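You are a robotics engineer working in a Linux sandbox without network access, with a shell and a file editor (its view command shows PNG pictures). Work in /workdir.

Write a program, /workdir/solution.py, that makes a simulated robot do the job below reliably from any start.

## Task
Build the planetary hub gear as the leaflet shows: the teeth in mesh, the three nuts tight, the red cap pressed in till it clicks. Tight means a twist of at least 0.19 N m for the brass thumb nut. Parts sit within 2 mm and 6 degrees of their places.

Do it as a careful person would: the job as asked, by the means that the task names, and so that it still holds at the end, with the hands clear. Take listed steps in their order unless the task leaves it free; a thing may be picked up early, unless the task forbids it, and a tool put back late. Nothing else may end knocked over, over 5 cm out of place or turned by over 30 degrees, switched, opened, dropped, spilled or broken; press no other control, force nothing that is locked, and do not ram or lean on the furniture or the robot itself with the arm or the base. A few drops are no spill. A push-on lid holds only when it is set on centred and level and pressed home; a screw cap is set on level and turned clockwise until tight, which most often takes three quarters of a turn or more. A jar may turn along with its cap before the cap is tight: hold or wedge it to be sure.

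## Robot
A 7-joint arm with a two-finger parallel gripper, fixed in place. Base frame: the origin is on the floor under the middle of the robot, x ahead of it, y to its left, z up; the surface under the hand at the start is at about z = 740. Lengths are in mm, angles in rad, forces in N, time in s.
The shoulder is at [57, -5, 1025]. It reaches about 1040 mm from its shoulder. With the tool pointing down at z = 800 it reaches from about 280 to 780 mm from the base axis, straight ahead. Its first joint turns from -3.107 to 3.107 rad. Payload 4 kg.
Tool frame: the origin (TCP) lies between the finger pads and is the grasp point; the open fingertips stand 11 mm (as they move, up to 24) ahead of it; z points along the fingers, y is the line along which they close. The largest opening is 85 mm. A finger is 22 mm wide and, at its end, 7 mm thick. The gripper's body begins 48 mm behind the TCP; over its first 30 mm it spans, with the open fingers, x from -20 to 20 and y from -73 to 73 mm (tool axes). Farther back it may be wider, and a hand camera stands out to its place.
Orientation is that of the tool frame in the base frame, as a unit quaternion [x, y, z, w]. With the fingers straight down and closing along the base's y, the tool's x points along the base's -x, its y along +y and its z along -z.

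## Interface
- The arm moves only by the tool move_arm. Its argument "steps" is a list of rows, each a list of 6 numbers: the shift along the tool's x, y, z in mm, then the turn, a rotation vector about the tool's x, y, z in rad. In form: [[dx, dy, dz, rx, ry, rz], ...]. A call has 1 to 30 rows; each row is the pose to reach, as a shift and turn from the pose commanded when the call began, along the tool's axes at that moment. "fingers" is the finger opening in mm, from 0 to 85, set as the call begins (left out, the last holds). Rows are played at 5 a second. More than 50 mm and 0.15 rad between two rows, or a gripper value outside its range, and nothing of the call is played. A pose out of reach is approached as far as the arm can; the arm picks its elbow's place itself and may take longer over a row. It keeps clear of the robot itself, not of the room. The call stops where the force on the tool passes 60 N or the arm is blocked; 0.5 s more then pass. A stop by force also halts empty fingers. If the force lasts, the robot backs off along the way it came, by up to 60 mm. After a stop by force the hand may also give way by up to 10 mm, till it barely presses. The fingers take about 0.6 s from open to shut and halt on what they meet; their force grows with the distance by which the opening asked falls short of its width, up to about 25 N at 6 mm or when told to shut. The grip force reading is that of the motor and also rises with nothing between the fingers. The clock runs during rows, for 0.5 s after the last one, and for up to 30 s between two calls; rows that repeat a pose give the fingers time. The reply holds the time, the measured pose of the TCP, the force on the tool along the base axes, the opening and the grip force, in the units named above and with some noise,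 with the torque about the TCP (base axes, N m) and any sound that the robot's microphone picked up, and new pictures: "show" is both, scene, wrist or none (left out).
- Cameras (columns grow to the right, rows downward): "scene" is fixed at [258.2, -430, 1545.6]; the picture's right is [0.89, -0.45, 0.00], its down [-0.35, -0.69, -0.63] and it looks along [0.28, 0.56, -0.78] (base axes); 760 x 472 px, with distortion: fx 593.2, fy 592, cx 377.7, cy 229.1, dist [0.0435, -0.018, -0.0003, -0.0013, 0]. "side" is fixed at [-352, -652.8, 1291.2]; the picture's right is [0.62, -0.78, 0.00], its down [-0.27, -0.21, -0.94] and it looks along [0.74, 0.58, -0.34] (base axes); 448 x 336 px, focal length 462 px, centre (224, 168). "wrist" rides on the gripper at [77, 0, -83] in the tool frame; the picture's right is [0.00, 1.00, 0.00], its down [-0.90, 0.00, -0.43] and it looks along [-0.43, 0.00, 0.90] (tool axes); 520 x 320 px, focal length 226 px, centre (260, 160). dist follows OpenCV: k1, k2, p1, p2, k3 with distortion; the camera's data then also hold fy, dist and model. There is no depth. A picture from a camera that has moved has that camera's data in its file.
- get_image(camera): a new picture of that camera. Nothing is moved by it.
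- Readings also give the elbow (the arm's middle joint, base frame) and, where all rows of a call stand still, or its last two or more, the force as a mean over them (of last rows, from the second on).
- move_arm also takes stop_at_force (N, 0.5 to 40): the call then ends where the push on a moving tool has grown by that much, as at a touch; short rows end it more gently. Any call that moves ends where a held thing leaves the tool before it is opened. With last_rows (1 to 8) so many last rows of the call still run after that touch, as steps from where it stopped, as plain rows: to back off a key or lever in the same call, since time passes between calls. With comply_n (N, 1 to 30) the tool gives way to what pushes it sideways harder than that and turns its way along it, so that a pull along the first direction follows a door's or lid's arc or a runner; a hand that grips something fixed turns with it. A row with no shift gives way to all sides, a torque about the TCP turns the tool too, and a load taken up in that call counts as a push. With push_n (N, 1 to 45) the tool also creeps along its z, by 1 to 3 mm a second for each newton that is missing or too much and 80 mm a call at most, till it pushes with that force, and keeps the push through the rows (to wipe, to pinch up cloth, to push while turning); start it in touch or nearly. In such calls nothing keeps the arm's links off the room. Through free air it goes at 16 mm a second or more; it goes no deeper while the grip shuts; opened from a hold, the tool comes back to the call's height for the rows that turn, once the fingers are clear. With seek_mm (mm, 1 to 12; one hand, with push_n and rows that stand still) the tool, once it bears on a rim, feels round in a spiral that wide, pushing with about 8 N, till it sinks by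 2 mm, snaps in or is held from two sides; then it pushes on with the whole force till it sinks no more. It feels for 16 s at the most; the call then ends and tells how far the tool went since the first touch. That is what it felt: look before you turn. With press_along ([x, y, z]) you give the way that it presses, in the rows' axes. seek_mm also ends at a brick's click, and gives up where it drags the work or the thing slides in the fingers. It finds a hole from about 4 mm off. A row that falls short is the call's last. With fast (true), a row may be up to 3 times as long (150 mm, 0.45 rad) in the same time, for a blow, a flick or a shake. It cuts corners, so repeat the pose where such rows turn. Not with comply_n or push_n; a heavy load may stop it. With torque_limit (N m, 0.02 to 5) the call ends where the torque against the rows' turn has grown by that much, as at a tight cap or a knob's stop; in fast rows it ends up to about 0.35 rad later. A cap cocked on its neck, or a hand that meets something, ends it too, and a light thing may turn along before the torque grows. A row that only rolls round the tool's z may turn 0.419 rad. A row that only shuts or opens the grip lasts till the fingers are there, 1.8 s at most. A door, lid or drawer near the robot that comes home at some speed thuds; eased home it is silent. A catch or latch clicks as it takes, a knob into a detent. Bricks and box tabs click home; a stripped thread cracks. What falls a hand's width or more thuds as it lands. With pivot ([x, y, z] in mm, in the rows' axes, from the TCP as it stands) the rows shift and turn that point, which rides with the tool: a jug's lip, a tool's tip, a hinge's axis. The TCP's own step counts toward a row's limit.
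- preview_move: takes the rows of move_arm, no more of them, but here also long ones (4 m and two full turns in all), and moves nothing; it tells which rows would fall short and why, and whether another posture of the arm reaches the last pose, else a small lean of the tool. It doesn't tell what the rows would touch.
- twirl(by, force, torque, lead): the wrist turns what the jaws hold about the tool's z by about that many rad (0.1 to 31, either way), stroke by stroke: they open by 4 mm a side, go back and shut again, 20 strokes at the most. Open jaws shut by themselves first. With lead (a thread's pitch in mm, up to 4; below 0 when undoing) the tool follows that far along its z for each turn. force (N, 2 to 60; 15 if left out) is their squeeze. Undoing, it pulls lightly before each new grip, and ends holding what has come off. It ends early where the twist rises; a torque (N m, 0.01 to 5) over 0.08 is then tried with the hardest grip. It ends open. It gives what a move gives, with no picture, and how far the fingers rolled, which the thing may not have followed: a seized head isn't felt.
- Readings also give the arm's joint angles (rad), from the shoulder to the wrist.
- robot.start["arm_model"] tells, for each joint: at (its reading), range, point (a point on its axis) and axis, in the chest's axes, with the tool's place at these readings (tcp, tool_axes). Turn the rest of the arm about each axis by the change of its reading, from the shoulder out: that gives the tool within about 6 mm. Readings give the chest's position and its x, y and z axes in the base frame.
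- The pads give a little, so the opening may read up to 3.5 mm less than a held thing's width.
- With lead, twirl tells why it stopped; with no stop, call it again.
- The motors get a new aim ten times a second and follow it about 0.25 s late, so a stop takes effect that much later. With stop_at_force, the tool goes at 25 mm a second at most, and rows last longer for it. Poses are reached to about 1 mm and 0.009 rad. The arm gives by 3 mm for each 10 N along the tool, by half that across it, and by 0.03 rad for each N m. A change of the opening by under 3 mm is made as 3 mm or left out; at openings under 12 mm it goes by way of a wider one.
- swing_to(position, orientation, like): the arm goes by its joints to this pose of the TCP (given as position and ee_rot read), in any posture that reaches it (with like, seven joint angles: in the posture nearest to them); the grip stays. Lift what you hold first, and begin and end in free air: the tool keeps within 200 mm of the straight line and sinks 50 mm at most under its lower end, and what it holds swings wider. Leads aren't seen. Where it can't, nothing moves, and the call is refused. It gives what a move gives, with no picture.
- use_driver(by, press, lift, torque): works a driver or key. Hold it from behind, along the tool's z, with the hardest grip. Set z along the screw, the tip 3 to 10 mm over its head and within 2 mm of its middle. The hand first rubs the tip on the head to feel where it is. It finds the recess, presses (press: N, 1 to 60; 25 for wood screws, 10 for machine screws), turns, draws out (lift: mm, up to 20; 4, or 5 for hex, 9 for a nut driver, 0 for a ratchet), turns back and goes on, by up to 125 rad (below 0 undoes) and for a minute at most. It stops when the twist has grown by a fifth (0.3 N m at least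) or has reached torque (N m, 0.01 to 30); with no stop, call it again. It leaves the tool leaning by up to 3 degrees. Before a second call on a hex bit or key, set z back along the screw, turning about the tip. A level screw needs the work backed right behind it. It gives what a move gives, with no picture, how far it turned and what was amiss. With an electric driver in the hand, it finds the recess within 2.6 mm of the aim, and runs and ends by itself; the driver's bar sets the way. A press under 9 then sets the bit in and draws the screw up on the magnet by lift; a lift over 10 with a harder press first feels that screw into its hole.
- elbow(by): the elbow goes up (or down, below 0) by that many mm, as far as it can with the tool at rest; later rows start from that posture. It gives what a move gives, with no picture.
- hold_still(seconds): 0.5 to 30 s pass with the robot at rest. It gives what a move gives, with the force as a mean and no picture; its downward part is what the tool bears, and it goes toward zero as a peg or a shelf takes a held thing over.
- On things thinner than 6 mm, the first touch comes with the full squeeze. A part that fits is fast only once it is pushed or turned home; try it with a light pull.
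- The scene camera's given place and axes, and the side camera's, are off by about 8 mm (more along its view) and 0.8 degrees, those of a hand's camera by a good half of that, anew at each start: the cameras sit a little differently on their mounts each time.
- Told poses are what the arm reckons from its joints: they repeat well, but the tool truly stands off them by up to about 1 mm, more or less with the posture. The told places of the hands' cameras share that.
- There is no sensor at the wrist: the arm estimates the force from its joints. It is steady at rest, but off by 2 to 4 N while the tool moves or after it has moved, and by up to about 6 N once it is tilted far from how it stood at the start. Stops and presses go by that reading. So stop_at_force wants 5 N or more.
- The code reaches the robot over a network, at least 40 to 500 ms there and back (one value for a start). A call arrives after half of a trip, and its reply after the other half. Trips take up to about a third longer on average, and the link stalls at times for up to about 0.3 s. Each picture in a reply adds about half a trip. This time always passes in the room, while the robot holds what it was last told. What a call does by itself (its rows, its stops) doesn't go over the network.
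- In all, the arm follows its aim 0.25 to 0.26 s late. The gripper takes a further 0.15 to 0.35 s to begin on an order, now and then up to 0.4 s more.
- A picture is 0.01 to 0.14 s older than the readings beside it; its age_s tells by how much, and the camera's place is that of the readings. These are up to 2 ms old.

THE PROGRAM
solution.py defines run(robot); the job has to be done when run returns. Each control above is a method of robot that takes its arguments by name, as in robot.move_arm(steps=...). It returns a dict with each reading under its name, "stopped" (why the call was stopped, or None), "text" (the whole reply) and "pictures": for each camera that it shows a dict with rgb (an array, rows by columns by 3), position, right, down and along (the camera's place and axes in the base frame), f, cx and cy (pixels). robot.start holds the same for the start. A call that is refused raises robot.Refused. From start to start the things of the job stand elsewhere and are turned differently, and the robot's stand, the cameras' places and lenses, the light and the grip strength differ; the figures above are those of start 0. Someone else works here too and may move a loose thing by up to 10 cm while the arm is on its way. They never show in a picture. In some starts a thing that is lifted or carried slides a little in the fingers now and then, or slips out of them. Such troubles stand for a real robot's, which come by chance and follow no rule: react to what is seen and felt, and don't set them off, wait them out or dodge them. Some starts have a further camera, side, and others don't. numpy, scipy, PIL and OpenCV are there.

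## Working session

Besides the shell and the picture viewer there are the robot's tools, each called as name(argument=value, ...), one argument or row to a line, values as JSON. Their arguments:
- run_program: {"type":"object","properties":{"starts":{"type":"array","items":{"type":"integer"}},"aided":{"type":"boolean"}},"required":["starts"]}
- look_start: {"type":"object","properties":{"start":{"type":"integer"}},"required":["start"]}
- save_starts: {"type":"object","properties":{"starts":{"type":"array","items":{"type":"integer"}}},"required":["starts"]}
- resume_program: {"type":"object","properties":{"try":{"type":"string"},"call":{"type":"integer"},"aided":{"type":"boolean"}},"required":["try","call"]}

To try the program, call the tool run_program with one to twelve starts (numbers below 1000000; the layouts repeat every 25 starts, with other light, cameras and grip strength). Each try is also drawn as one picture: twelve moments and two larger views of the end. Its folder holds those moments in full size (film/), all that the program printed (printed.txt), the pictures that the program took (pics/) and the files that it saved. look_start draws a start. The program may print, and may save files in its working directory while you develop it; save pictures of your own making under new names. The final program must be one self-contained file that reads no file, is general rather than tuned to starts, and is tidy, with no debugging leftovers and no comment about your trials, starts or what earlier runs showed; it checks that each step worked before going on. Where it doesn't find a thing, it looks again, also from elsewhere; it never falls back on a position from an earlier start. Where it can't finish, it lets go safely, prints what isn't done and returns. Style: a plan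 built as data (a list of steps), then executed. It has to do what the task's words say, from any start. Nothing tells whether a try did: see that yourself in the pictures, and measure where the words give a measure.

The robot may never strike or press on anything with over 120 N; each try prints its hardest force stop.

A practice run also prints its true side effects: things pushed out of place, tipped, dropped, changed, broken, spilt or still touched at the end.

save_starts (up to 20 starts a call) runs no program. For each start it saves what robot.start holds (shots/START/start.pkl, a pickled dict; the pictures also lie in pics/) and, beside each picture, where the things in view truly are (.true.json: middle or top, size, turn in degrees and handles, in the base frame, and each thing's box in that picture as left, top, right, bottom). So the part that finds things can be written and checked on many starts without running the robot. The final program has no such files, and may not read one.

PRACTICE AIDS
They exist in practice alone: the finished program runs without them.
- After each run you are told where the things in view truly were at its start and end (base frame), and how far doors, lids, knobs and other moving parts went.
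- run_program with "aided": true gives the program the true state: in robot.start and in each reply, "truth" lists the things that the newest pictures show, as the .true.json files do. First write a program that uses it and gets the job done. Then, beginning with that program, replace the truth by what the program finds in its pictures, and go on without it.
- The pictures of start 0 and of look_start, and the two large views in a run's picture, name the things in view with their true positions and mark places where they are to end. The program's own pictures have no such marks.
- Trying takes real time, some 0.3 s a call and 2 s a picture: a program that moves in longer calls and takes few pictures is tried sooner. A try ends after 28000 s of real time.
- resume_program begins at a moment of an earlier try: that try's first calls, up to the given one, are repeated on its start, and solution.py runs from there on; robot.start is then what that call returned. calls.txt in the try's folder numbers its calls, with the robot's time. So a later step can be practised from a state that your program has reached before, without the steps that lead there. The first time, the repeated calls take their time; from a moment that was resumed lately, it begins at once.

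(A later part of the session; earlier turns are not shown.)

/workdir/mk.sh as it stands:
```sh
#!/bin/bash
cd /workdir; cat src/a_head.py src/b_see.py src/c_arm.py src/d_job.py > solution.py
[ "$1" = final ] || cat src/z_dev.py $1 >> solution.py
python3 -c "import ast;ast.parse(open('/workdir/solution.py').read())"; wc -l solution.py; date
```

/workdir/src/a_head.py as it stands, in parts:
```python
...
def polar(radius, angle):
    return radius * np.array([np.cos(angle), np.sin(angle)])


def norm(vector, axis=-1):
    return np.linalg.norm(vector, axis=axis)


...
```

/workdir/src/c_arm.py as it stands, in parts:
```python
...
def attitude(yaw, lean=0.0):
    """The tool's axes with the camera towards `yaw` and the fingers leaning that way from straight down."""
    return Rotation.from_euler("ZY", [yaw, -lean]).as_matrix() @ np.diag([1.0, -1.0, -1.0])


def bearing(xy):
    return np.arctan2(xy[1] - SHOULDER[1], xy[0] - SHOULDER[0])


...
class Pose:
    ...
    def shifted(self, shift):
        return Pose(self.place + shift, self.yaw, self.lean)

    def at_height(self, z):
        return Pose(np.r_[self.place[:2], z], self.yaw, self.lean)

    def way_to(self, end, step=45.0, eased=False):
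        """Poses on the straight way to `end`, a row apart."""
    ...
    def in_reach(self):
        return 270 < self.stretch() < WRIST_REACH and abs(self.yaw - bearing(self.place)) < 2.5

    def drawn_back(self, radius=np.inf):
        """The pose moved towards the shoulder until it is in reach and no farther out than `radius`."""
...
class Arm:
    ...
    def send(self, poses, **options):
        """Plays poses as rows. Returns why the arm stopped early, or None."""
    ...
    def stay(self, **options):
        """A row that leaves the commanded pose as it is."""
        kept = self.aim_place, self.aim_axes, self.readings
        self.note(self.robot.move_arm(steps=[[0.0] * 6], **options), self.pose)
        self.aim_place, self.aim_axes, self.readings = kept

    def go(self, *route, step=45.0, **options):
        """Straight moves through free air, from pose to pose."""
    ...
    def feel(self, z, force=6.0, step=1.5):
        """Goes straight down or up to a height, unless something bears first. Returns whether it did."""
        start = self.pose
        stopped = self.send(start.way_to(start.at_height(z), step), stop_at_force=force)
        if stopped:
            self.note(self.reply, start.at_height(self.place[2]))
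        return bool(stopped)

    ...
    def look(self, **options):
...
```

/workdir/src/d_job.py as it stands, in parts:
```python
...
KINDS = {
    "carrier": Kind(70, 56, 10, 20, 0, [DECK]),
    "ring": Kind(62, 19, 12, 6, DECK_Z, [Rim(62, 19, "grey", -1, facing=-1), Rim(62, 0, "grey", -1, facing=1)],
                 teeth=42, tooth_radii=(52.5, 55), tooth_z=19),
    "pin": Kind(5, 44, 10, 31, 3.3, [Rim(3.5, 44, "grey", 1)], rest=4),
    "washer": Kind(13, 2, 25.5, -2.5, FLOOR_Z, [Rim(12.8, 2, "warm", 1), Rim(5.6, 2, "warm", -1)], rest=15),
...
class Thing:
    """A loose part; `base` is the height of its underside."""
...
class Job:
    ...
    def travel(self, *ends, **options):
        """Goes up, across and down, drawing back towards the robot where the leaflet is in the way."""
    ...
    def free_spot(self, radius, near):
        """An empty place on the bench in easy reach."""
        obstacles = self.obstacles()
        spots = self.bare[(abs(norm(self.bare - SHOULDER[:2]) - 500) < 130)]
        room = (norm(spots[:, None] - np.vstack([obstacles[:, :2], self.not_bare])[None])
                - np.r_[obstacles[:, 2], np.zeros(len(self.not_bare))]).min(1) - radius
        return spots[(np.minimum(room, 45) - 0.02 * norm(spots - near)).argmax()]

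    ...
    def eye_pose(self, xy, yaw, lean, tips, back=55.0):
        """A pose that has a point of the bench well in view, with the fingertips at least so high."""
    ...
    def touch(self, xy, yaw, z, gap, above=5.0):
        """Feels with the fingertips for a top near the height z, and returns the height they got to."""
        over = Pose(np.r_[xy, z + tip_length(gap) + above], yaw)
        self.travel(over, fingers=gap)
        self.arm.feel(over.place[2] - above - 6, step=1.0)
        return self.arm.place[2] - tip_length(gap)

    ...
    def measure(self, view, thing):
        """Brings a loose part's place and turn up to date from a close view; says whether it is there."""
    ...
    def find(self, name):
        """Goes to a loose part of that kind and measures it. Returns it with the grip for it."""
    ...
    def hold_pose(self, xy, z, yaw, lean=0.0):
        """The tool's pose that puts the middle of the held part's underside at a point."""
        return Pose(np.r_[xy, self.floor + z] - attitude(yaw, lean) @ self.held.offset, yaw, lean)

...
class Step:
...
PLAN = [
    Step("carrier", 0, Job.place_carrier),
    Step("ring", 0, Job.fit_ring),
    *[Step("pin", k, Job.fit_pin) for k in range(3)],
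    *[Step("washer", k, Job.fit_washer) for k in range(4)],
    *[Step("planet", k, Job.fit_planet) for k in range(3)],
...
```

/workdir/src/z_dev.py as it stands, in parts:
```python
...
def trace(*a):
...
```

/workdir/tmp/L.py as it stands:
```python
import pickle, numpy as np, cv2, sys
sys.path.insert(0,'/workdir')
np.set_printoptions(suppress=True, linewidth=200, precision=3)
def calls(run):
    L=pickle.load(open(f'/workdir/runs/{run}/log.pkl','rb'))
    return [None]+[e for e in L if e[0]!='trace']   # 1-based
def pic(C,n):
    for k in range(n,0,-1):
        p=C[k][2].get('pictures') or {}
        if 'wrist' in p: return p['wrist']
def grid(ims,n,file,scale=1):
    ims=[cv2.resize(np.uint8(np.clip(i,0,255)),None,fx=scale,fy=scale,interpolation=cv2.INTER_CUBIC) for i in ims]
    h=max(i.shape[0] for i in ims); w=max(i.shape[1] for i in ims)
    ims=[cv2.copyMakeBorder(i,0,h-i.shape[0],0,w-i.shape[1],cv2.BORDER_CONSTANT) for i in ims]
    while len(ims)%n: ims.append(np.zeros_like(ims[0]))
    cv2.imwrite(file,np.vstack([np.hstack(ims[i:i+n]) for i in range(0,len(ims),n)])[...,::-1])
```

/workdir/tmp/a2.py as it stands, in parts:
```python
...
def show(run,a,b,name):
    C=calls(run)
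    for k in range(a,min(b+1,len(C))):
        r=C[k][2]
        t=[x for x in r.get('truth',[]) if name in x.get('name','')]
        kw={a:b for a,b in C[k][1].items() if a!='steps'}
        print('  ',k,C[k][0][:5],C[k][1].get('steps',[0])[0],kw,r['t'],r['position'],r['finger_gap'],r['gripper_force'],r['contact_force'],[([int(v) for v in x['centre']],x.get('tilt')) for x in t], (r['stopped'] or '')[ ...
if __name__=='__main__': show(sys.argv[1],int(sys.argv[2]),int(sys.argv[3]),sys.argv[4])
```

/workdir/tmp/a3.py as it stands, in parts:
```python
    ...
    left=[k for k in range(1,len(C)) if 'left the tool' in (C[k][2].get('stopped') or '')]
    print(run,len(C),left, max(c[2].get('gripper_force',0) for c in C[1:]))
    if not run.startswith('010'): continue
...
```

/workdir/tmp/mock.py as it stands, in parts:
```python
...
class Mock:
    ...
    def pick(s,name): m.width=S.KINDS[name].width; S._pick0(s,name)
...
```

View /workdir/tmp/g.png

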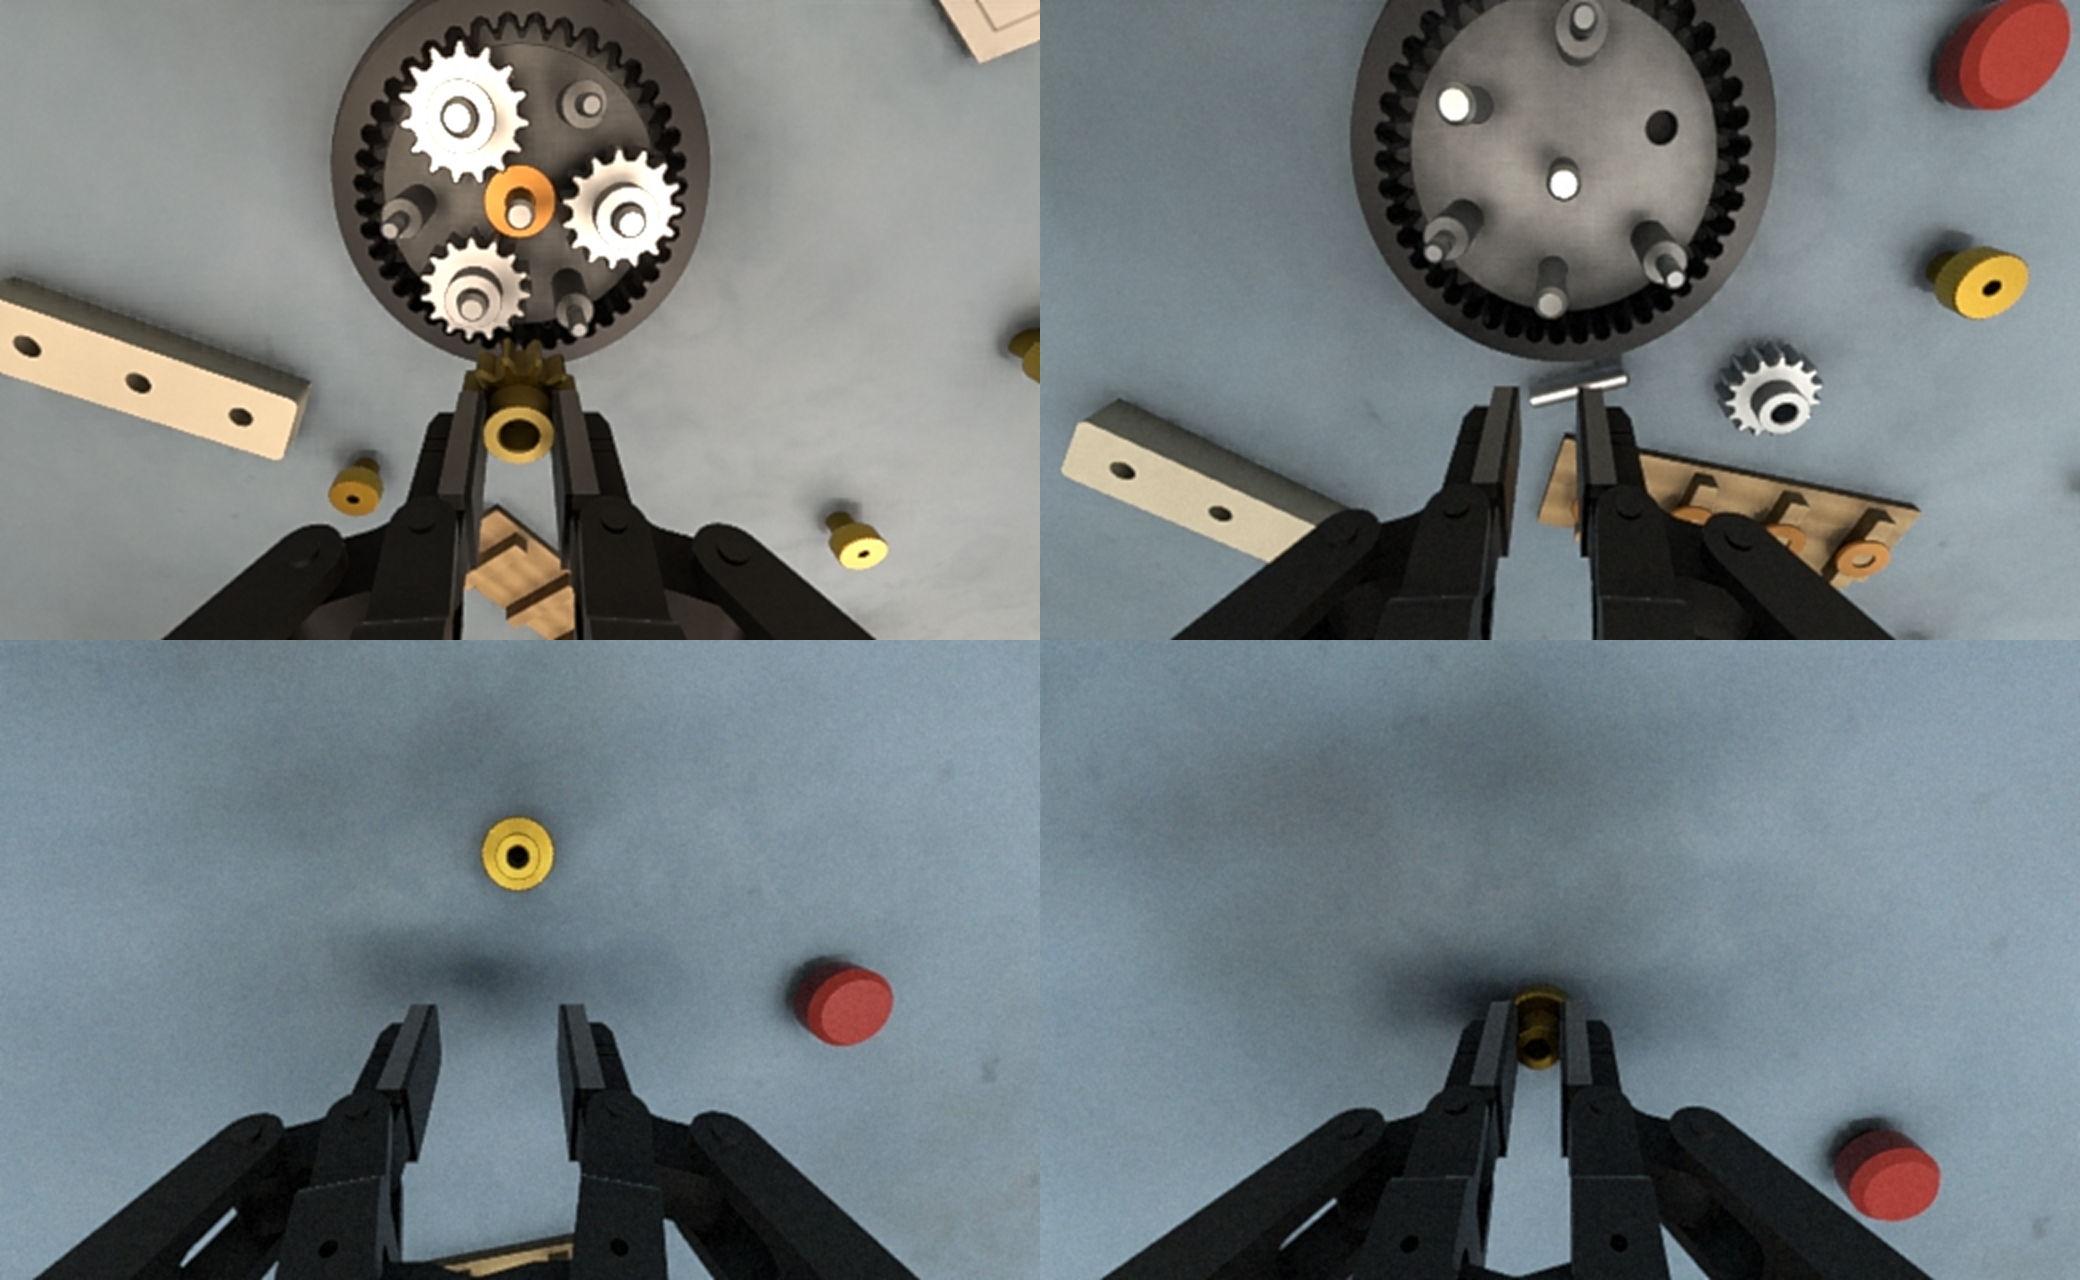

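```bash
cd /workdir; cat > tmp/dev_ring.py <<'E'

def _tr(job, name):
    return [(x["centre"], x.get("tilt")) for x in job.arm.reply.get("truth", []) if name in x["name"]]
def _say(job, tag, name):
    a = job.arm
    trace(tag, a.place, a.gap, a.reply["gripper_force"], a.reply["contact_force"], _tr(job, name))
def _ring_exp(job, _):
    arm = job.arm
    thing, grip = job.find("ring")
    lean = next(l for l in np.arange(0, 1, 0.05) if Pose(np.r_[thing.xy, job.floor + 50], bearing(thing.xy), l).in_reach())
    yaw = bearing(thing.xy)
    ax = attitude(yaw, lean)
    for tips in (5.0,):
        pose = Pose(np.r_[thing.xy, job.floor + tips + 11 * np.sin(lean)] - 14 * ax[:, 2], yaw, lean)
        job.travel(pose.shifted([0, 0, 25]), fingers=66)
        arm.feel(pose.place[2], 8.0, 3.0)
        _say(job, f"down lean {lean:.2f}", "ring")
        for g in (72, 76, 80, 85):
            arm.stay(fingers=g); _say(job, f"open {g}", "ring")
        arm.look()
        arm.send(arm.pose.way_to(pose.shifted([0, 0, 18]), 5.0)); _say(job, "lifted", "ring")
        arm.look()
        arm.send(arm.pose.way_to(pose.shifted([-60, -20, 70]), 45.0, True)); _say(job, "carried", "ring")
        arm.look()
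        arm.send(arm.pose.way_to(pose.shifted([0, 0, 12]), 45.0, True)); _say(job, "back", "ring")
        arm.feel(pose.place[2] - 3, 6.0); _say(job, "set", "ring")
        arm.stay(fingers=66); _say(job, "released", "ring")
        arm.send(arm.pose.way_to(pose.shifted([0, 0, 30]), 15.0))
    KINDS["ring"].grip_z = 1.5
    thing, grip = job.find("ring")
    above = grip.shifted([0, 0, 22])
    arm.go(above.at_height(max(arm.pose.place[2], above.place[2])).drawn_back(), above)
    arm.feel(grip.place[2], 8.0, 3.0)
    arm.look(fingers=0); _say(job, f"wall lean {grip.lean}", "ring")
    arm.send(arm.pose.way_to(grip.shifted([0, 0, 18]), 5.0)); _say(job, "lifted", "ring")
    arm.send(arm.pose.way_to(grip.shifted([-60, -20, 70]), 45.0, True)); _say(job, "carried", "ring")
    arm.look()
    arm.send(arm.pose.way_to(grip.shifted([0, 0, 12]), 45.0, True)); _say(job, "back", "ring")
PLAN[1:] = [Step("ring", 0, _ring_exp)]
E
./mk.sh tmp/dev_ring.py
```

```text
1272 solution.py
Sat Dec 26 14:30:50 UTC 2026
```

run_program(
  starts=[6,1,13,3],
  aided=true,
)

```text
start 6: the program ran to its end; ended at 109 s after 61 calls; force stops 0; side effects: hg ring is still touched; picture: runs/011_start6/film.png
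truly, at the start (base frame, mm): planet carrier middle [612.0, 189.0, 768.0], turned -85.0 degrees; black ring gear middle [677.0, 357.0, 749.0], turned 102.0 degrees; planet pin middle [485.0, 318.0, 766.0], turned -113.0 degrees; planet gear middle [746.0, 12.0, 752.0], turned -38.0 degrees; planet pin middle [468.0, 278.0, 766.0], turned -113.0 degrees; planet gear middle [581.0, -187.0, 752.0], turned 123.0 degrees; planet pin middle [451.0, 237.0, 766.0], turned -113.0 degrees; planet gear middle [386.0, 165.0, 752.0], turned 11.0 degrees; bronze thrust washer middle [476.0, 50.0, 756.0], turned -84.0 degrees; bronze thrust washer middle [480.0, 4.0, 756.0], turned -84.0 degrees; bronze thrust washer middle [485.0, -42.0, 756.0], turned -84.0 degrees; bronze thrust washer middle [489.0, -88.0, 756.0], turned -84.0 degrees; sun gear middle [695.0, -110.0, 752.0], turned -32.0 degrees; blue carrier cover middle [571.0, 650.0, 749.0], turned 103.0 degrees; brass thumb nut middle [720.0, 240.0, 751.0], turned 180.0 degrees; brass thumb nut middle [663.0, 36.0, 751.0], turned -77.0 degrees
truly, at the end (base frame, mm): planet carrier middle [612.0, 189.0, 768.0], turned -85.0 degrees; black ring gear middle [502.0, 272.0, 839.0], turned 103.0 degrees; planet pin middle [485.0, 318.0, 766.0], turned -113.0 degrees; planet gear middle [746.0, 12.0, 752.0], turned -38.0 degrees; planet pin middle [468.0, 278.0, 766.0], turned -113.0 degrees; planet gear middle [581.0, -187.0, 752.0], turned 123.0 degrees; planet pin middle [451.0, 237.0, 766.0], turned -113.0 degrees; planet gear middle [386.0, 165.0, 752.0], turned 11.0 degrees; bronze thrust washer middle [476.0, 50.0, 756.0], turned -84.0 degrees; bronze thrust washer middle [480.0, 4.0, 756.0], turned -84.0 degrees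; bronze thrust washer middle [485.0, -42.0, 756.0], turned -84.0 degrees; bronze thrust washer middle [489.0, -88.0, 756.0], turned -84.0 degrees; sun gear middle [695.0, -110.0, 752.0], turned -32.0 degrees; blue carrier cover middle [571.0, 650.0, 749.0], turned 103.0 degrees; brass thumb nut middle [720.0, 240.0, 751.0], turned 180.0 degrees; brass thumb nut middle [663.0, 36.0, 751.0], turned -77.0 degrees
['[34] STEP ring 0 t 67.3 cpu 3.5']

start 1: the program ran to its end; ended at 117 s after 61 calls; force stops 0; side effects: none; picture: runs/011_start1/film.png
truly, at the start (base frame, mm): planet carrier middle [658.0, 232.0, 768.0], turned 34.0 degrees; black ring gear middle [721.0, 420.0, 749.0], turned -90.0 degrees; planet pin middle [545.0, 467.0, 766.0], turned -76.0 degrees; planet gear middle [656.0, -33.0, 752.0], turned 15.0 degrees; planet pin middle [556.0, 424.0, 766.0], turned -76.0 degrees; planet gear middle [592.0, 45.0, 752.0], turned -96.0 degrees; planet pin middle [567.0, 382.0, 766.0], turned -76.0 degrees; planet gear middle [758.0, -23.0, 752.0], turned 170.0 degrees; bronze thrust washer middle [525.0, 86.0, 756.0], turned -90.0 degrees; bronze thrust washer middle [525.0, 40.0, 756.0], turned -90.0 degrees; bronze thrust washer middle [525.0, -6.0, 756.0], turned -90.0 degrees; bronze thrust washer middle [525.0, -52.0, 756.0], turned -90.0 degrees; sun gear middle [688.0, 58.0, 752.0], turned 153.0 degrees; blue carrier cover middle [544.0, 623.0, 749.0], turned -58.0 degrees; brass thumb nut middle [488.0, 218.0, 751.0], turned 48.0 degrees; brass thumb nut middle [421.0, 136.0, 751.0], turned -109.0 degrees
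truly, at the end (base frame, mm): planet carrier middle [658.0, 232.0, 768.0], turned 34.0 degrees; black ring gear middle [500.0, 297.0, 749.0], turned -98.0 degrees; planet pin middle [545.0, 467.0, 766.0], turned -76.0 degrees; planet gear middle [656.0, -33.0, 752.0], turned 15.0 degrees; planet pin middle [556.0, 424.0, 766.0], turned -76.0 degrees; planet gear middle [592.0, 45.0, 752.0], turned -96.0 degrees; planet pin middle [567.0, 382.0, 766.0], turned -76.0 degrees; planet gear middle [758.0, -23.0, 752.0], turned 170.0 degrees; bronze thrust washer middle [525.0, 86.0, 756.0], turned -90.0 degrees; bronze thrust washer middle [525.0, 40.0, 756.0], turned -90.0 degrees; bronze thrust washer middle [525.0, -6.0, 756.0], turned -90.0 degrees; bronze thrust washer middle [525.0, -52.0, 756.0], turned -90.0 degrees; sun gear middle [688.0, 58.0, 752.0], turned 153.0 degrees; blue carrier cover middle [544.0, 623.0, 749.0], turned -58.0 degrees; brass thumb nut middle [488.0, 218.0, 751.0], turned 48.0 degrees; brass thumb nut middle [421.0, 136.0, 751.0], turned -109.0 degrees
['[34] STEP ring 0 t 70.7 cpu 3.8']
[61] CRASH Traceback (most recent call last): |   File "solution.py", line 1228, in run |     _run(_Spy(robot)

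start 13: the program ran to its end; ended at 132 s after 68 calls; force stops 0; side effects: hg ring is still touched; picture: runs/011_start13/film.png
truly, at the start (base frame, mm): planet carrier middle [730.0, 192.0, 768.0], turned -10.0 degrees; black ring gear middle [793.0, 444.0, 749.0], turned 161.0 degrees; planet pin middle [437.0, 284.0, 766.0], turned -68.0 degrees; planet gear middle [520.0, 91.0, 752.0], turned -148.0 degrees; planet pin middle [454.0, 243.0, 766.0], turned -68.0 degrees; planet gear middle [547.0, -288.0, 752.0], turned 103.0 degrees; planet pin middle [470.0, 203.0, 766.0], turned -68.0 degrees; planet gear middle [687.0, -187.0, 752.0], turned 38.0 degrees; bronze thrust washer middle [725.0, 44.0, 756.0], turned -116.0 degrees; bronze thrust washer middle [705.0, 3.0, 756.0], turned -116.0 degrees; bronze thrust washer middle [685.0, -38.0, 756.0], turned -116.0 degrees; bronze thrust washer middle [665.0, -80.0, 756.0], turned -116.0 degrees; sun gear middle [728.0, -273.0, 752.0], turned -11.0 degrees; blue carrier cover middle [421.0, 452.0, 749.0], turned 76.0 degrees; brass thumb nut middle [446.0, 23.0, 751.0], turned -76.0 degrees; brass thumb nut middle [582.0, 139.0, 751.0], turned -144.0 degrees
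truly, at the end (base frame, mm): planet carrier middle [700.0, 184.0, 768.0], turned -11.0 degrees; black ring gear middle [498.0, 290.0, 842.0], turned 159.0 degrees; planet pin middle [437.0, 284.0, 766.0], turned -68.0 degrees; planet gear middle [520.0, 91.0, 752.0], turned -148.0 degrees; planet pin middle [454.0, 243.0, 766.0], turned -68.0 degrees; planet gear middle [547.0, -288.0, 752.0], turned 103.0 degrees; planet pin middle [470.0, 203.0, 766.0], turned -68.0 degrees; planet gear middle [687.0, -187.0, 752.0], turned 38.0 degrees; bronze thrust washer middle [725.0, 44.0, 756.0], turned -116.0 degrees; bronze thrust washer middle [705.0, 3.0, 756.0], turned -116.0 degrees; bronze thrust washer middle [685.0, -38.0, 756.0], turned -116.0 degrees; bronze thrust washer middle [665.0, -80.0, 756.0], turned -116.0 degrees; sun gear middle [728.0, -273.0, 752.0], turned -11.0 degrees; blue carrier cover middle [421.0, 452.0, 749.0], turned 76.0 degrees; brass thumb nut middle [446.0, 23.0, 751.0], turned -76.0 degrees; brass thumb nut middle [582.0, 139.0, 751.0], turned -144.0 degrees
['[41] STEP ring 0 t 88.2 cpu 3.6']

start 3: the program ran to its end; ended at 108 s after 61 calls; force stops 0; side effects: hg ring is still touched; picture: runs/011_start3/film.png
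truly, at the start (base frame, mm): planet carrier middle [663.0, 237.0, 768.0], turned 99.0 degrees; black ring gear middle [654.0, 412.0, 749.0], turned -78.0 degrees; planet pin middle [487.0, 359.0, 766.0], turned -76.0 degrees; planet gear middle [774.0, 81.0, 752.0], turned -102.0 degrees; planet pin middle [498.0, 316.0, 766.0], turned -76.0 degrees; planet gear middle [681.0, 68.0, 752.0], turned -48.0 degrees; planet pin middle [509.0, 273.0, 766.0], turned -76.0 degrees; planet gear middle [705.0, -201.0, 752.0], turned -101.0 degrees; bronze thrust washer middle [492.0, 120.0, 756.0], turned -100.0 degrees; bronze thrust washer middle [485.0, 75.0, 756.0], turned -100.0 degrees; bronze thrust washer middle [477.0, 30.0, 756.0], turned -100.0 degrees; bronze thrust washer middle [470.0, -16.0, 756.0], turned -100.0 degrees; sun gear middle [687.0, -112.0, 752.0], turned 1.0 degrees; blue carrier cover middle [459.0, 621.0, 749.0], turned -132.0 degrees; brass thumb nut middle [635.0, -20.0, 751.0], turned 128.0 degrees; brass thumb nut middle [501.0, 209.0, 751.0], turned -125.0 degrees
truly, at the end (base frame, mm): planet carrier middle [663.0, 237.0, 768.0], turned 99.0 degrees; black ring gear middle [508.0, 294.0, 842.0], turned -75.0 degrees; planet pin middle [487.0, 359.0, 766.0], turned -76.0 degrees; planet gear middle [774.0, 81.0, 752.0], turned -102.0 degrees; planet pin middle [498.0, 316.0, 766.0], turned -76.0 degrees; planet gear middle [681.0, 68.0, 752.0], turned -48.0 degrees; planet pin middle [509.0, 273.0, 766.0], turned -76.0 degrees; planet gear middle [705.0, -201.0, 752.0], turned -101.0 degrees; bronze thrust washer middle [492.0, 120.0, 756.0], turned -100.0 degrees; bronze thrust washer middle [485.0, 75.0, 756.0], turned -100.0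 degrees; bronze thrust washer middle [477.0, 30.0, 756.0], turned -100.0 degrees; bronze thrust washer middle [470.0, -16.0, 756.0], turned -100.0 degrees; sun gear middle [687.0, -112.0, 752.0], turned 1.0 degrees; blue carrier cover middle [459.0, 621.0, 749.0], turned -132.0 degrees; brass thumb nut middle [635.0, -20.0, 751.0], turned 128.0 degrees; brass thumb nut middle [501.0, 209.0, 751.0], turned -125.0 degrees
['[34] STEP ring 0 t 66.0 cpu 3.5']
```

```bash
cd /workdir; for s in 6 1 13 3; do echo == $s; grep -v -E "calib|stock|STEP|measure" runs/011_start$s/trace.txt | cut -c1-200; done; cd tmp; python3 - <<'E'
from L import *
C=calls('011_start6')
ims=[c[2]['pictures']['wrist']['rgb'] for c in C[37:] if c[2].get('pictures')]
grid([ims[0],ims[1],ims[-2],ims[-1]],2,'/workdir/tmp/g.png',1.4)
E
```

```text
== 6
[38] down lean 0.00 [676.5 355.9 758.4] 65.5 0.0 [0.6, 1.2, 0.9] [([677.0, 357.0, 749.0], 0)]
[39] open 72 [676.6 356.1 758.1] 72.5 0.1 [0.7, 1.5, 1.5] [([677.0, 357.0, 749.0], 0)]
[40] open 76 [676.8 356.1 758.1] 75.6 0.0 [0.7, 1.5, 0.3] [([677.0, 357.0, 749.0], 0)]
[41] open 80 [676.6 356.1 756.8] 79.5 0.0 [1.1, 1.0, -2.0] [([677.0, 357.0, 749.0], 0)]
[42] open 85 [677.  356.4 760.7] 86.0 0.0 [0.2, 0.1, -0.4] [([677.0, 356.0, 749.0], 0)]
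[44] lifted [676.9 356.  776.8] 85.1 0.1 [1.1, -0.9, -2.2] [([677.0, 356.0, 749.0], 0)]
[46] carried [616.3 335.8 828. ] 85.1 0.1 [2.2, -0.1, -3.7] [([677.0, 356.0, 749.0], 0)]
[48] back [676.5 356.3 770.1] 85.1 0.0 [0.9, -1.2, -0.8] [([677.0, 356.0, 749.0], 0)]
[49] set [677.  356.6 763.2] 85.1 0.1 [0.3, 0.0, 1.2] [([677.0, 356.0, 749.0], 0)]
[50] released [676.7 355.4 762.9] 66.1 0.1 [1.9, 0.1, 0.0] [([677.0, 356.0, 749.0], 0)]
[56] wall lean 0.0 [703.8 307.4 765.2] 11.5 19.9 [1.3, 1.0, -0.4] [([677.0, 356.0, 749.0], 0)]
[57] lifted [703.8 308.2 782.7] 11.5 19.0 [0.2, 1.3, -5.8] [([676.0, 357.0, 765.0], 1)]
[58] carried [643.4 286.9 834.7] 11.5 19.7 [2.1, -0.8, -5.9] [([616.0, 335.0, 818.0], 1)]
[60] back [704.4 307.5 776.3] 11.5 20.3 [1.3, -0.8, -5.8] [([677.0, 356.0, 759.0], 1)]
== 1
[38] down lean 0.25 [719.1 418.6 761.1] 66.4 0.1 [-0.4, 0.5, -0.3] [([721.0, 420.0, 749.0], 0)]
[39] open 72 [719.1 418.6 761.2] 72.5 0.0 [-0.5, 0.6, -0.2] [([721.0, 420.0, 749.0], 0)]
[40] open 76 [719.  418.8 760.4] 75.6 0.0 [0.1, 0.6, -1.4] [([721.0, 420.0, 749.0], 0)]
[41] open 80 [718.9 418.7 760.2] 80.0 0.1 [-0.1, 0.0, -2.4] [([721.0, 420.0, 749.0], 0)]
[42] open 85 [720.2 419.2 765.4] 85.3 0.1 [0.5, 0.9, 2.4] [([720.0, 420.0, 749.0], 0)]
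[44] lifted [718.6 419.1 779.1] 84.8 0.0 [0.8, -0.5, -0.7] [([720.0, 420.0, 749.0], 0)]
[46] carried [658.6 398.6 831.2] 84.8 0.0 [-0.3, -1.0, 0.4] [([720.0, 420.0, 749.0], 0)]
[48] back [718.3 418.9 772.9] 84.8 0.1 [-0.4, 0.4, 1.0] [([720.0, 420.0, 749.0], 0)]
[49] set [718.9 418.5 765.2] 85.3 0.6 [-0.8, -0.4, 1.5] [([720.0, 420.0, 749.0], 0)]
[50] released [718.6 418.9 764. ] 65.9 0.1 [0.8, -0.5, -0.7] [([720.0, 420.0, 749.0], 0)]
[56] wall lean 0.15 [670.  445.1 767.1] 12.4 21.7 [-0.3, -0.4, -1.3] [([720.0, 420.0, 749.0], 0)]
[57] lifted [669.1 444.3 784.6] 12.4 21.9 [-0.6, -0.4, -6.8] [([720.0, 421.0, 765.0], 1)]
[58] carried [610.6 425.4 837.1] 12.4 21.8 [-0.4, -0.4, -6.1] [([662.0, 402.0, 818.0], 2)]
[60] back [670.5 444.9 779.3] 12.4 21.7 [-0.1, -0.7, -4.6] [([722.0, 422.0, 760.0], 2)]
== 13
[38] dragged [-33.   -9.5] [-30.9  -8.5   0.1] [5.0, 0.9, -1.2] 10.1
[41] carrier at [699.92 183.67   1.37] 1.0
[45] down lean 0.50 [787.7 440.5 762.3] 65.5 0.2 [1.5, 0.6, -2.0] [([793.0, 444.0, 749.0], 0)]
[46] open 72 [787.8 440.6 763.1] 71.1 0.1 [1.5, 0.5, -2.9] [([793.0, 444.0, 749.0], 0)]
[47] open 76 [787.9 440.6 762.3] 75.6 0.0 [1.6, 0.8, -3.1] [([793.0, 444.0, 749.0], 0)]
[48] open 80 [787.8 441.1 762.2] 80.9 0.1 [1.1, 1.0, -3.6] [([792.0, 443.0, 749.0], 0)]
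[49] open 85 [788.7 440.4 763.6] 86.0 0.1 [0.5, -0.4, -2.3] [([792.0, 443.0, 749.0], 0)]
[51] lifted [787.5 441.1 781.1] 85.1 0.1 [0.9, 0.0, -4.6] [([791.0, 443.0, 749.0], 0)]
[53] carried [728.1 421.6 833.1] 85.1 0.0 [1.5, 0.6, -5.0] [([791.0, 443.0, 749.0], 0)]
[55] back [788.  441.  775.5] 85.1 0.2 [1.1, 0.7, -4.2] [([791.0, 443.0, 749.0], 0)]
[56] set [789.  440.9 766.2] 85.1 0.1 [1.3, 0.5, -1.6] [([791.0, 443.0, 749.0], 0)]
[57] released [787.9 441.1 766.6] 66.4 0.0 [0.8, 1.9, -4.5] [([792.0, 443.0, 749.0], 0)]
[63] wall lean 0.44999999999999996 [817.  392.2 768.2] 12.3 21.6 [1.3, 0.9, -2.8] [([793.0, 443.0, 749.0], 0)]
[64] lifted [812.9 391.3 771. ] 12.3 21.9 [2.4, 0.5, -8.0] [([788.0, 442.0, 752.0], 1)]
[65] carried [753.9 370.  831.5] 12.3 21.4 [-0.4, -0.2, -9.5] [([730.0, 420.0, 813.0], 1)]
[67] back [813.4 391.2 768.5] 12.9 22.4 [0.8, 1.2, -7.6] [([789.0, 442.0, 750.0], 0)]
== 3
[38] down lean 0.05 [652.9 411.2 758.1] 66.0 0.1 [1.0, 1.4, -0.3] [([654.0, 412.0, 749.0], 0)]
[39] open 72 [653.  411.3 758.4] 71.9 0.0 [1.0, 1.4, -0.2] [([654.0, 412.0, 749.0], 0)]
[40] open 76 [652.9 411.3 757.9] 75.6 0.1 [1.0, 1.9, -1.9] [([654.0, 412.0, 749.0], 0)]
[41] open 80 [652.7 411.2 757.6] 80.5 0.1 [0.9, 2.5, -1.9] [([653.0, 411.0, 749.0], 0)]
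[42] open 85 [653.4 411.6 760.5] 85.5 0.0 [1.7, 2.1, 3.0] [([653.0, 411.0, 749.0], 0)]
[44] lifted [652.4 410.9 776.2] 85.1 0.0 [2.0, 2.3, 1.1] [([653.0, 411.0, 749.0], 0)]
[46] carried [592.9 390.7 828.7] 85.1 0.0 [1.8, 1.9, 2.3] [([653.0, 411.0, 749.0], 0)]
[48] back [652.2 410.5 770.1] 85.1 0.1 [0.6, 2.2, 2.2] [([653.0, 411.0, 749.0], 0)]
[49] set [652.8 410.7 763.6] 85.1 0.0 [1.4, 2.4, 2.7] [([653.0, 411.0, 749.0], 0)]
[50] released [652.8 411.1 763.4] 66.3 0.1 [1.6, 0.2, 0.2] [([653.0, 412.0, 749.0], 0)]
[56] wall lean 0.0 [609.9 446.7 764.5] 11.6 45.4 [0.0, 0.5, 1.2] [([654.0, 413.0, 750.0], 0)]
[57] lifted [609.4 447.5 782. ] 11.6 44.5 [0.4, 2.1, -5.5] [([654.0, 414.0, 766.0], 1)]
[58] carried [549.7 427.2 835. ] 11.6 44.9 [1.3, -0.3, -3.0] [([594.0, 393.0, 820.0], 0)]
[60] back [610.2 446.6 776.9] 11.6 44.4 [0.9, 1.6, -4.4] [([654.0, 413.0, 762.0], 0)]
```

View /workdir/tmp/g.png

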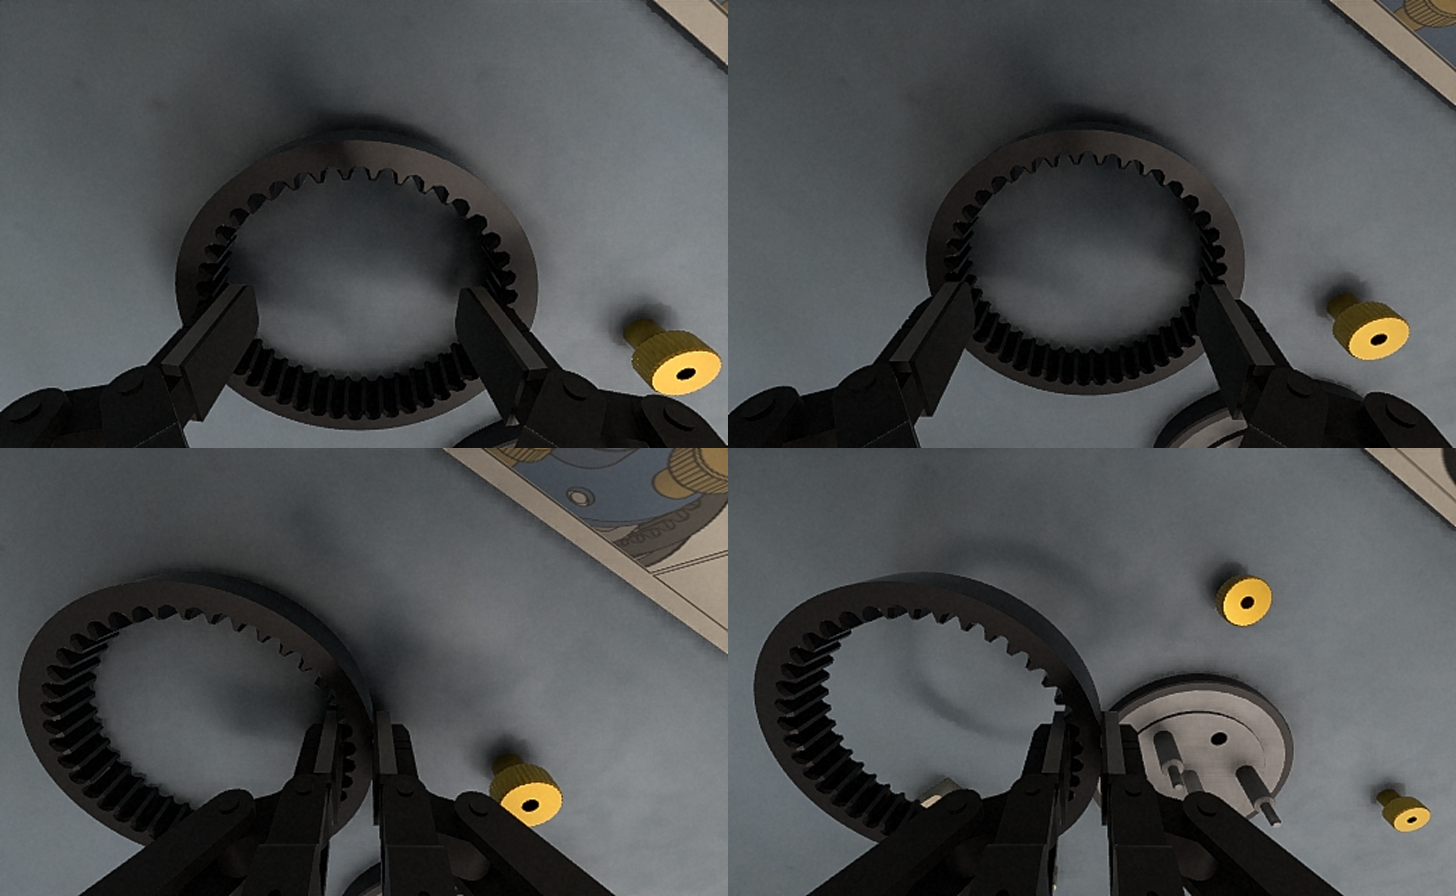

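```bash
cd /workdir; grep CRASH runs/011_start1/trace.txt | cut -c500-; cat > tmp/dev_drop.py <<'E'

_NAMES = {"pin": "planet pin", "washer": "washer", "planet": "planet gear", "sun": "sun gear", "nut": "nut", "cap": "cap", "cover": "cover", "ring": "ring"}
def _near(job, name, xy):
    t = [x for x in job.arm.reply.get("truth", []) if _NAMES[name] in x["name"] and "rack" not in x["name"] and "block" not in x["name"]]
    t = [x for x in t if not any(norm(np.array(x["centre"][:2]) - o.xy) < 6 for o in job.things if o.kind == name)]
    return min(t, key=lambda x: norm(np.array(x["centre"][:2]) - xy)) if t else None
def _drop_exp(job, _):
    arm = job.arm
    rng = np.random.default_rng(int(job.carrier[0] * 10))
    order = ["washer"] * 3 + ["pin"] * 2 + ["planet", "sun", "cap", "nut", "nut", "planet", "sun", "cap", "nut", "planet", "sun", "cap"]
    for name in order:
        job.things = [t for t in job.things if Pose(np.r_[t.xy, job.floor + 70], bearing(t.xy)).in_reach() or t.kind not in ("planet", "sun", "nut", "cap", "washer", "pin")]
        if not [t for t in job.things if t.kind == name and t.score > 1.45]:
            continue
        try:
            job.pick(name)
        except Trouble as e:
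            trace("TROUBLE", name, e); job.held = None; continue
        kind, origin = KINDS[name], job.held.thing.xy
        h, v = [(10, 24), (10, 45), (30, 24), (30, 45), (70, 45), (0, 0)][rng.integers(6)]
        if h:
            spot = job.free_spot(40, origin)
            yaw = bearing(spot)
            u = polar(1, rng.uniform(0, 7))
            run = v * 1.0
            try:
                job.travel(job.hold_pose(spot - u * run, h + 25 * 0, yaw))
            except Trouble as e:
                trace("TROUBLE", name, e); job.held = None; continue
            end = job.hold_pose(spot + u * run, h, yaw)
            arm.send(arm.pose.way_to(end, v * 1.001), fingers=kind.width + 20)
        else:
            spot = origin
            arm.stay(fingers=kind.width + 20)
        job.held = None
        arm.go(arm.pose.at_height(job.floor + 130).drawn_back(), fingers=40)
        job.travel(job.eye_pose(spot, bearing(spot), 0, 130, 30), fingers=0)
        arm.look()
        t = _near(job, name, spot)
        trace("DROP", name, h, v, spot.round(), t and (t["centre"], t.get("tilt"), t.get("yaw")))
        if not t:
            continue
        xy = np.array(t["centre"][:2])
        if t.get("tilt", 0) < 3 and name != "pin" and (name != "washer" or t["centre"][2] > 750):
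            job.things.append(Thing(name, xy, 1.5 if name != "washer" else 0.1, kind.rest))
            continue
        for turn, lean, tips, back in ((0, 0, 60, 55), (1.3, 0, 60, 15), (-1.3, 0, 60, 15)):
            try:
                job.travel(job.eye_pose(xy, bearing(xy) + turn, lean, tips, back)); arm.look()
            except Trouble as e:
                trace("TROUBLE", e)
            trace("VIEW", name, xy)
        if name == "washer" and t["centre"][2] < 743:
            thing = Thing("washer", xy, 1, 0.0)
            job.travel(job.eye_pose(xy, bearing(xy), 0, 30, 55), fingers=32)
            ok = job.measure(arm.look(), thing)
            job.touch(thing.xy, bearing(xy), job.floor, 32)
            z = arm.place[2] - job.floor
            arm.stay(fingers=0); g = arm.gap
            arm.send(arm.pose.way_to(arm.pose.shifted([0, 0, 20]), 5.0)); arm.look()
            trace("PINCH", ok, round(z, 1), g, arm.gap, _near(job, name, xy) and (_near(job, name, xy)["centre"], _near(job, name, xy).get("tilt")))
            arm.send(arm.pose.way_to(arm.pose.shifted([0, 0, -18]), 10.0)); arm.stay(fingers=34)
        job.things.append(Thing("cap", xy, 0.0, 6.0))
PLAN[1:] = [Step("ring", 0, _drop_exp)] + [Step(k, 0, lambda job, i: None) for k in ("pin", "washer", "planet", "sun", "cover", "nut", "cap")]
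E
./mk.sh tmp/dev_drop.py
```

```text
e commanded pose is now the measured one) | 
1297 solution.py
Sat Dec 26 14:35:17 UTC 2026
```

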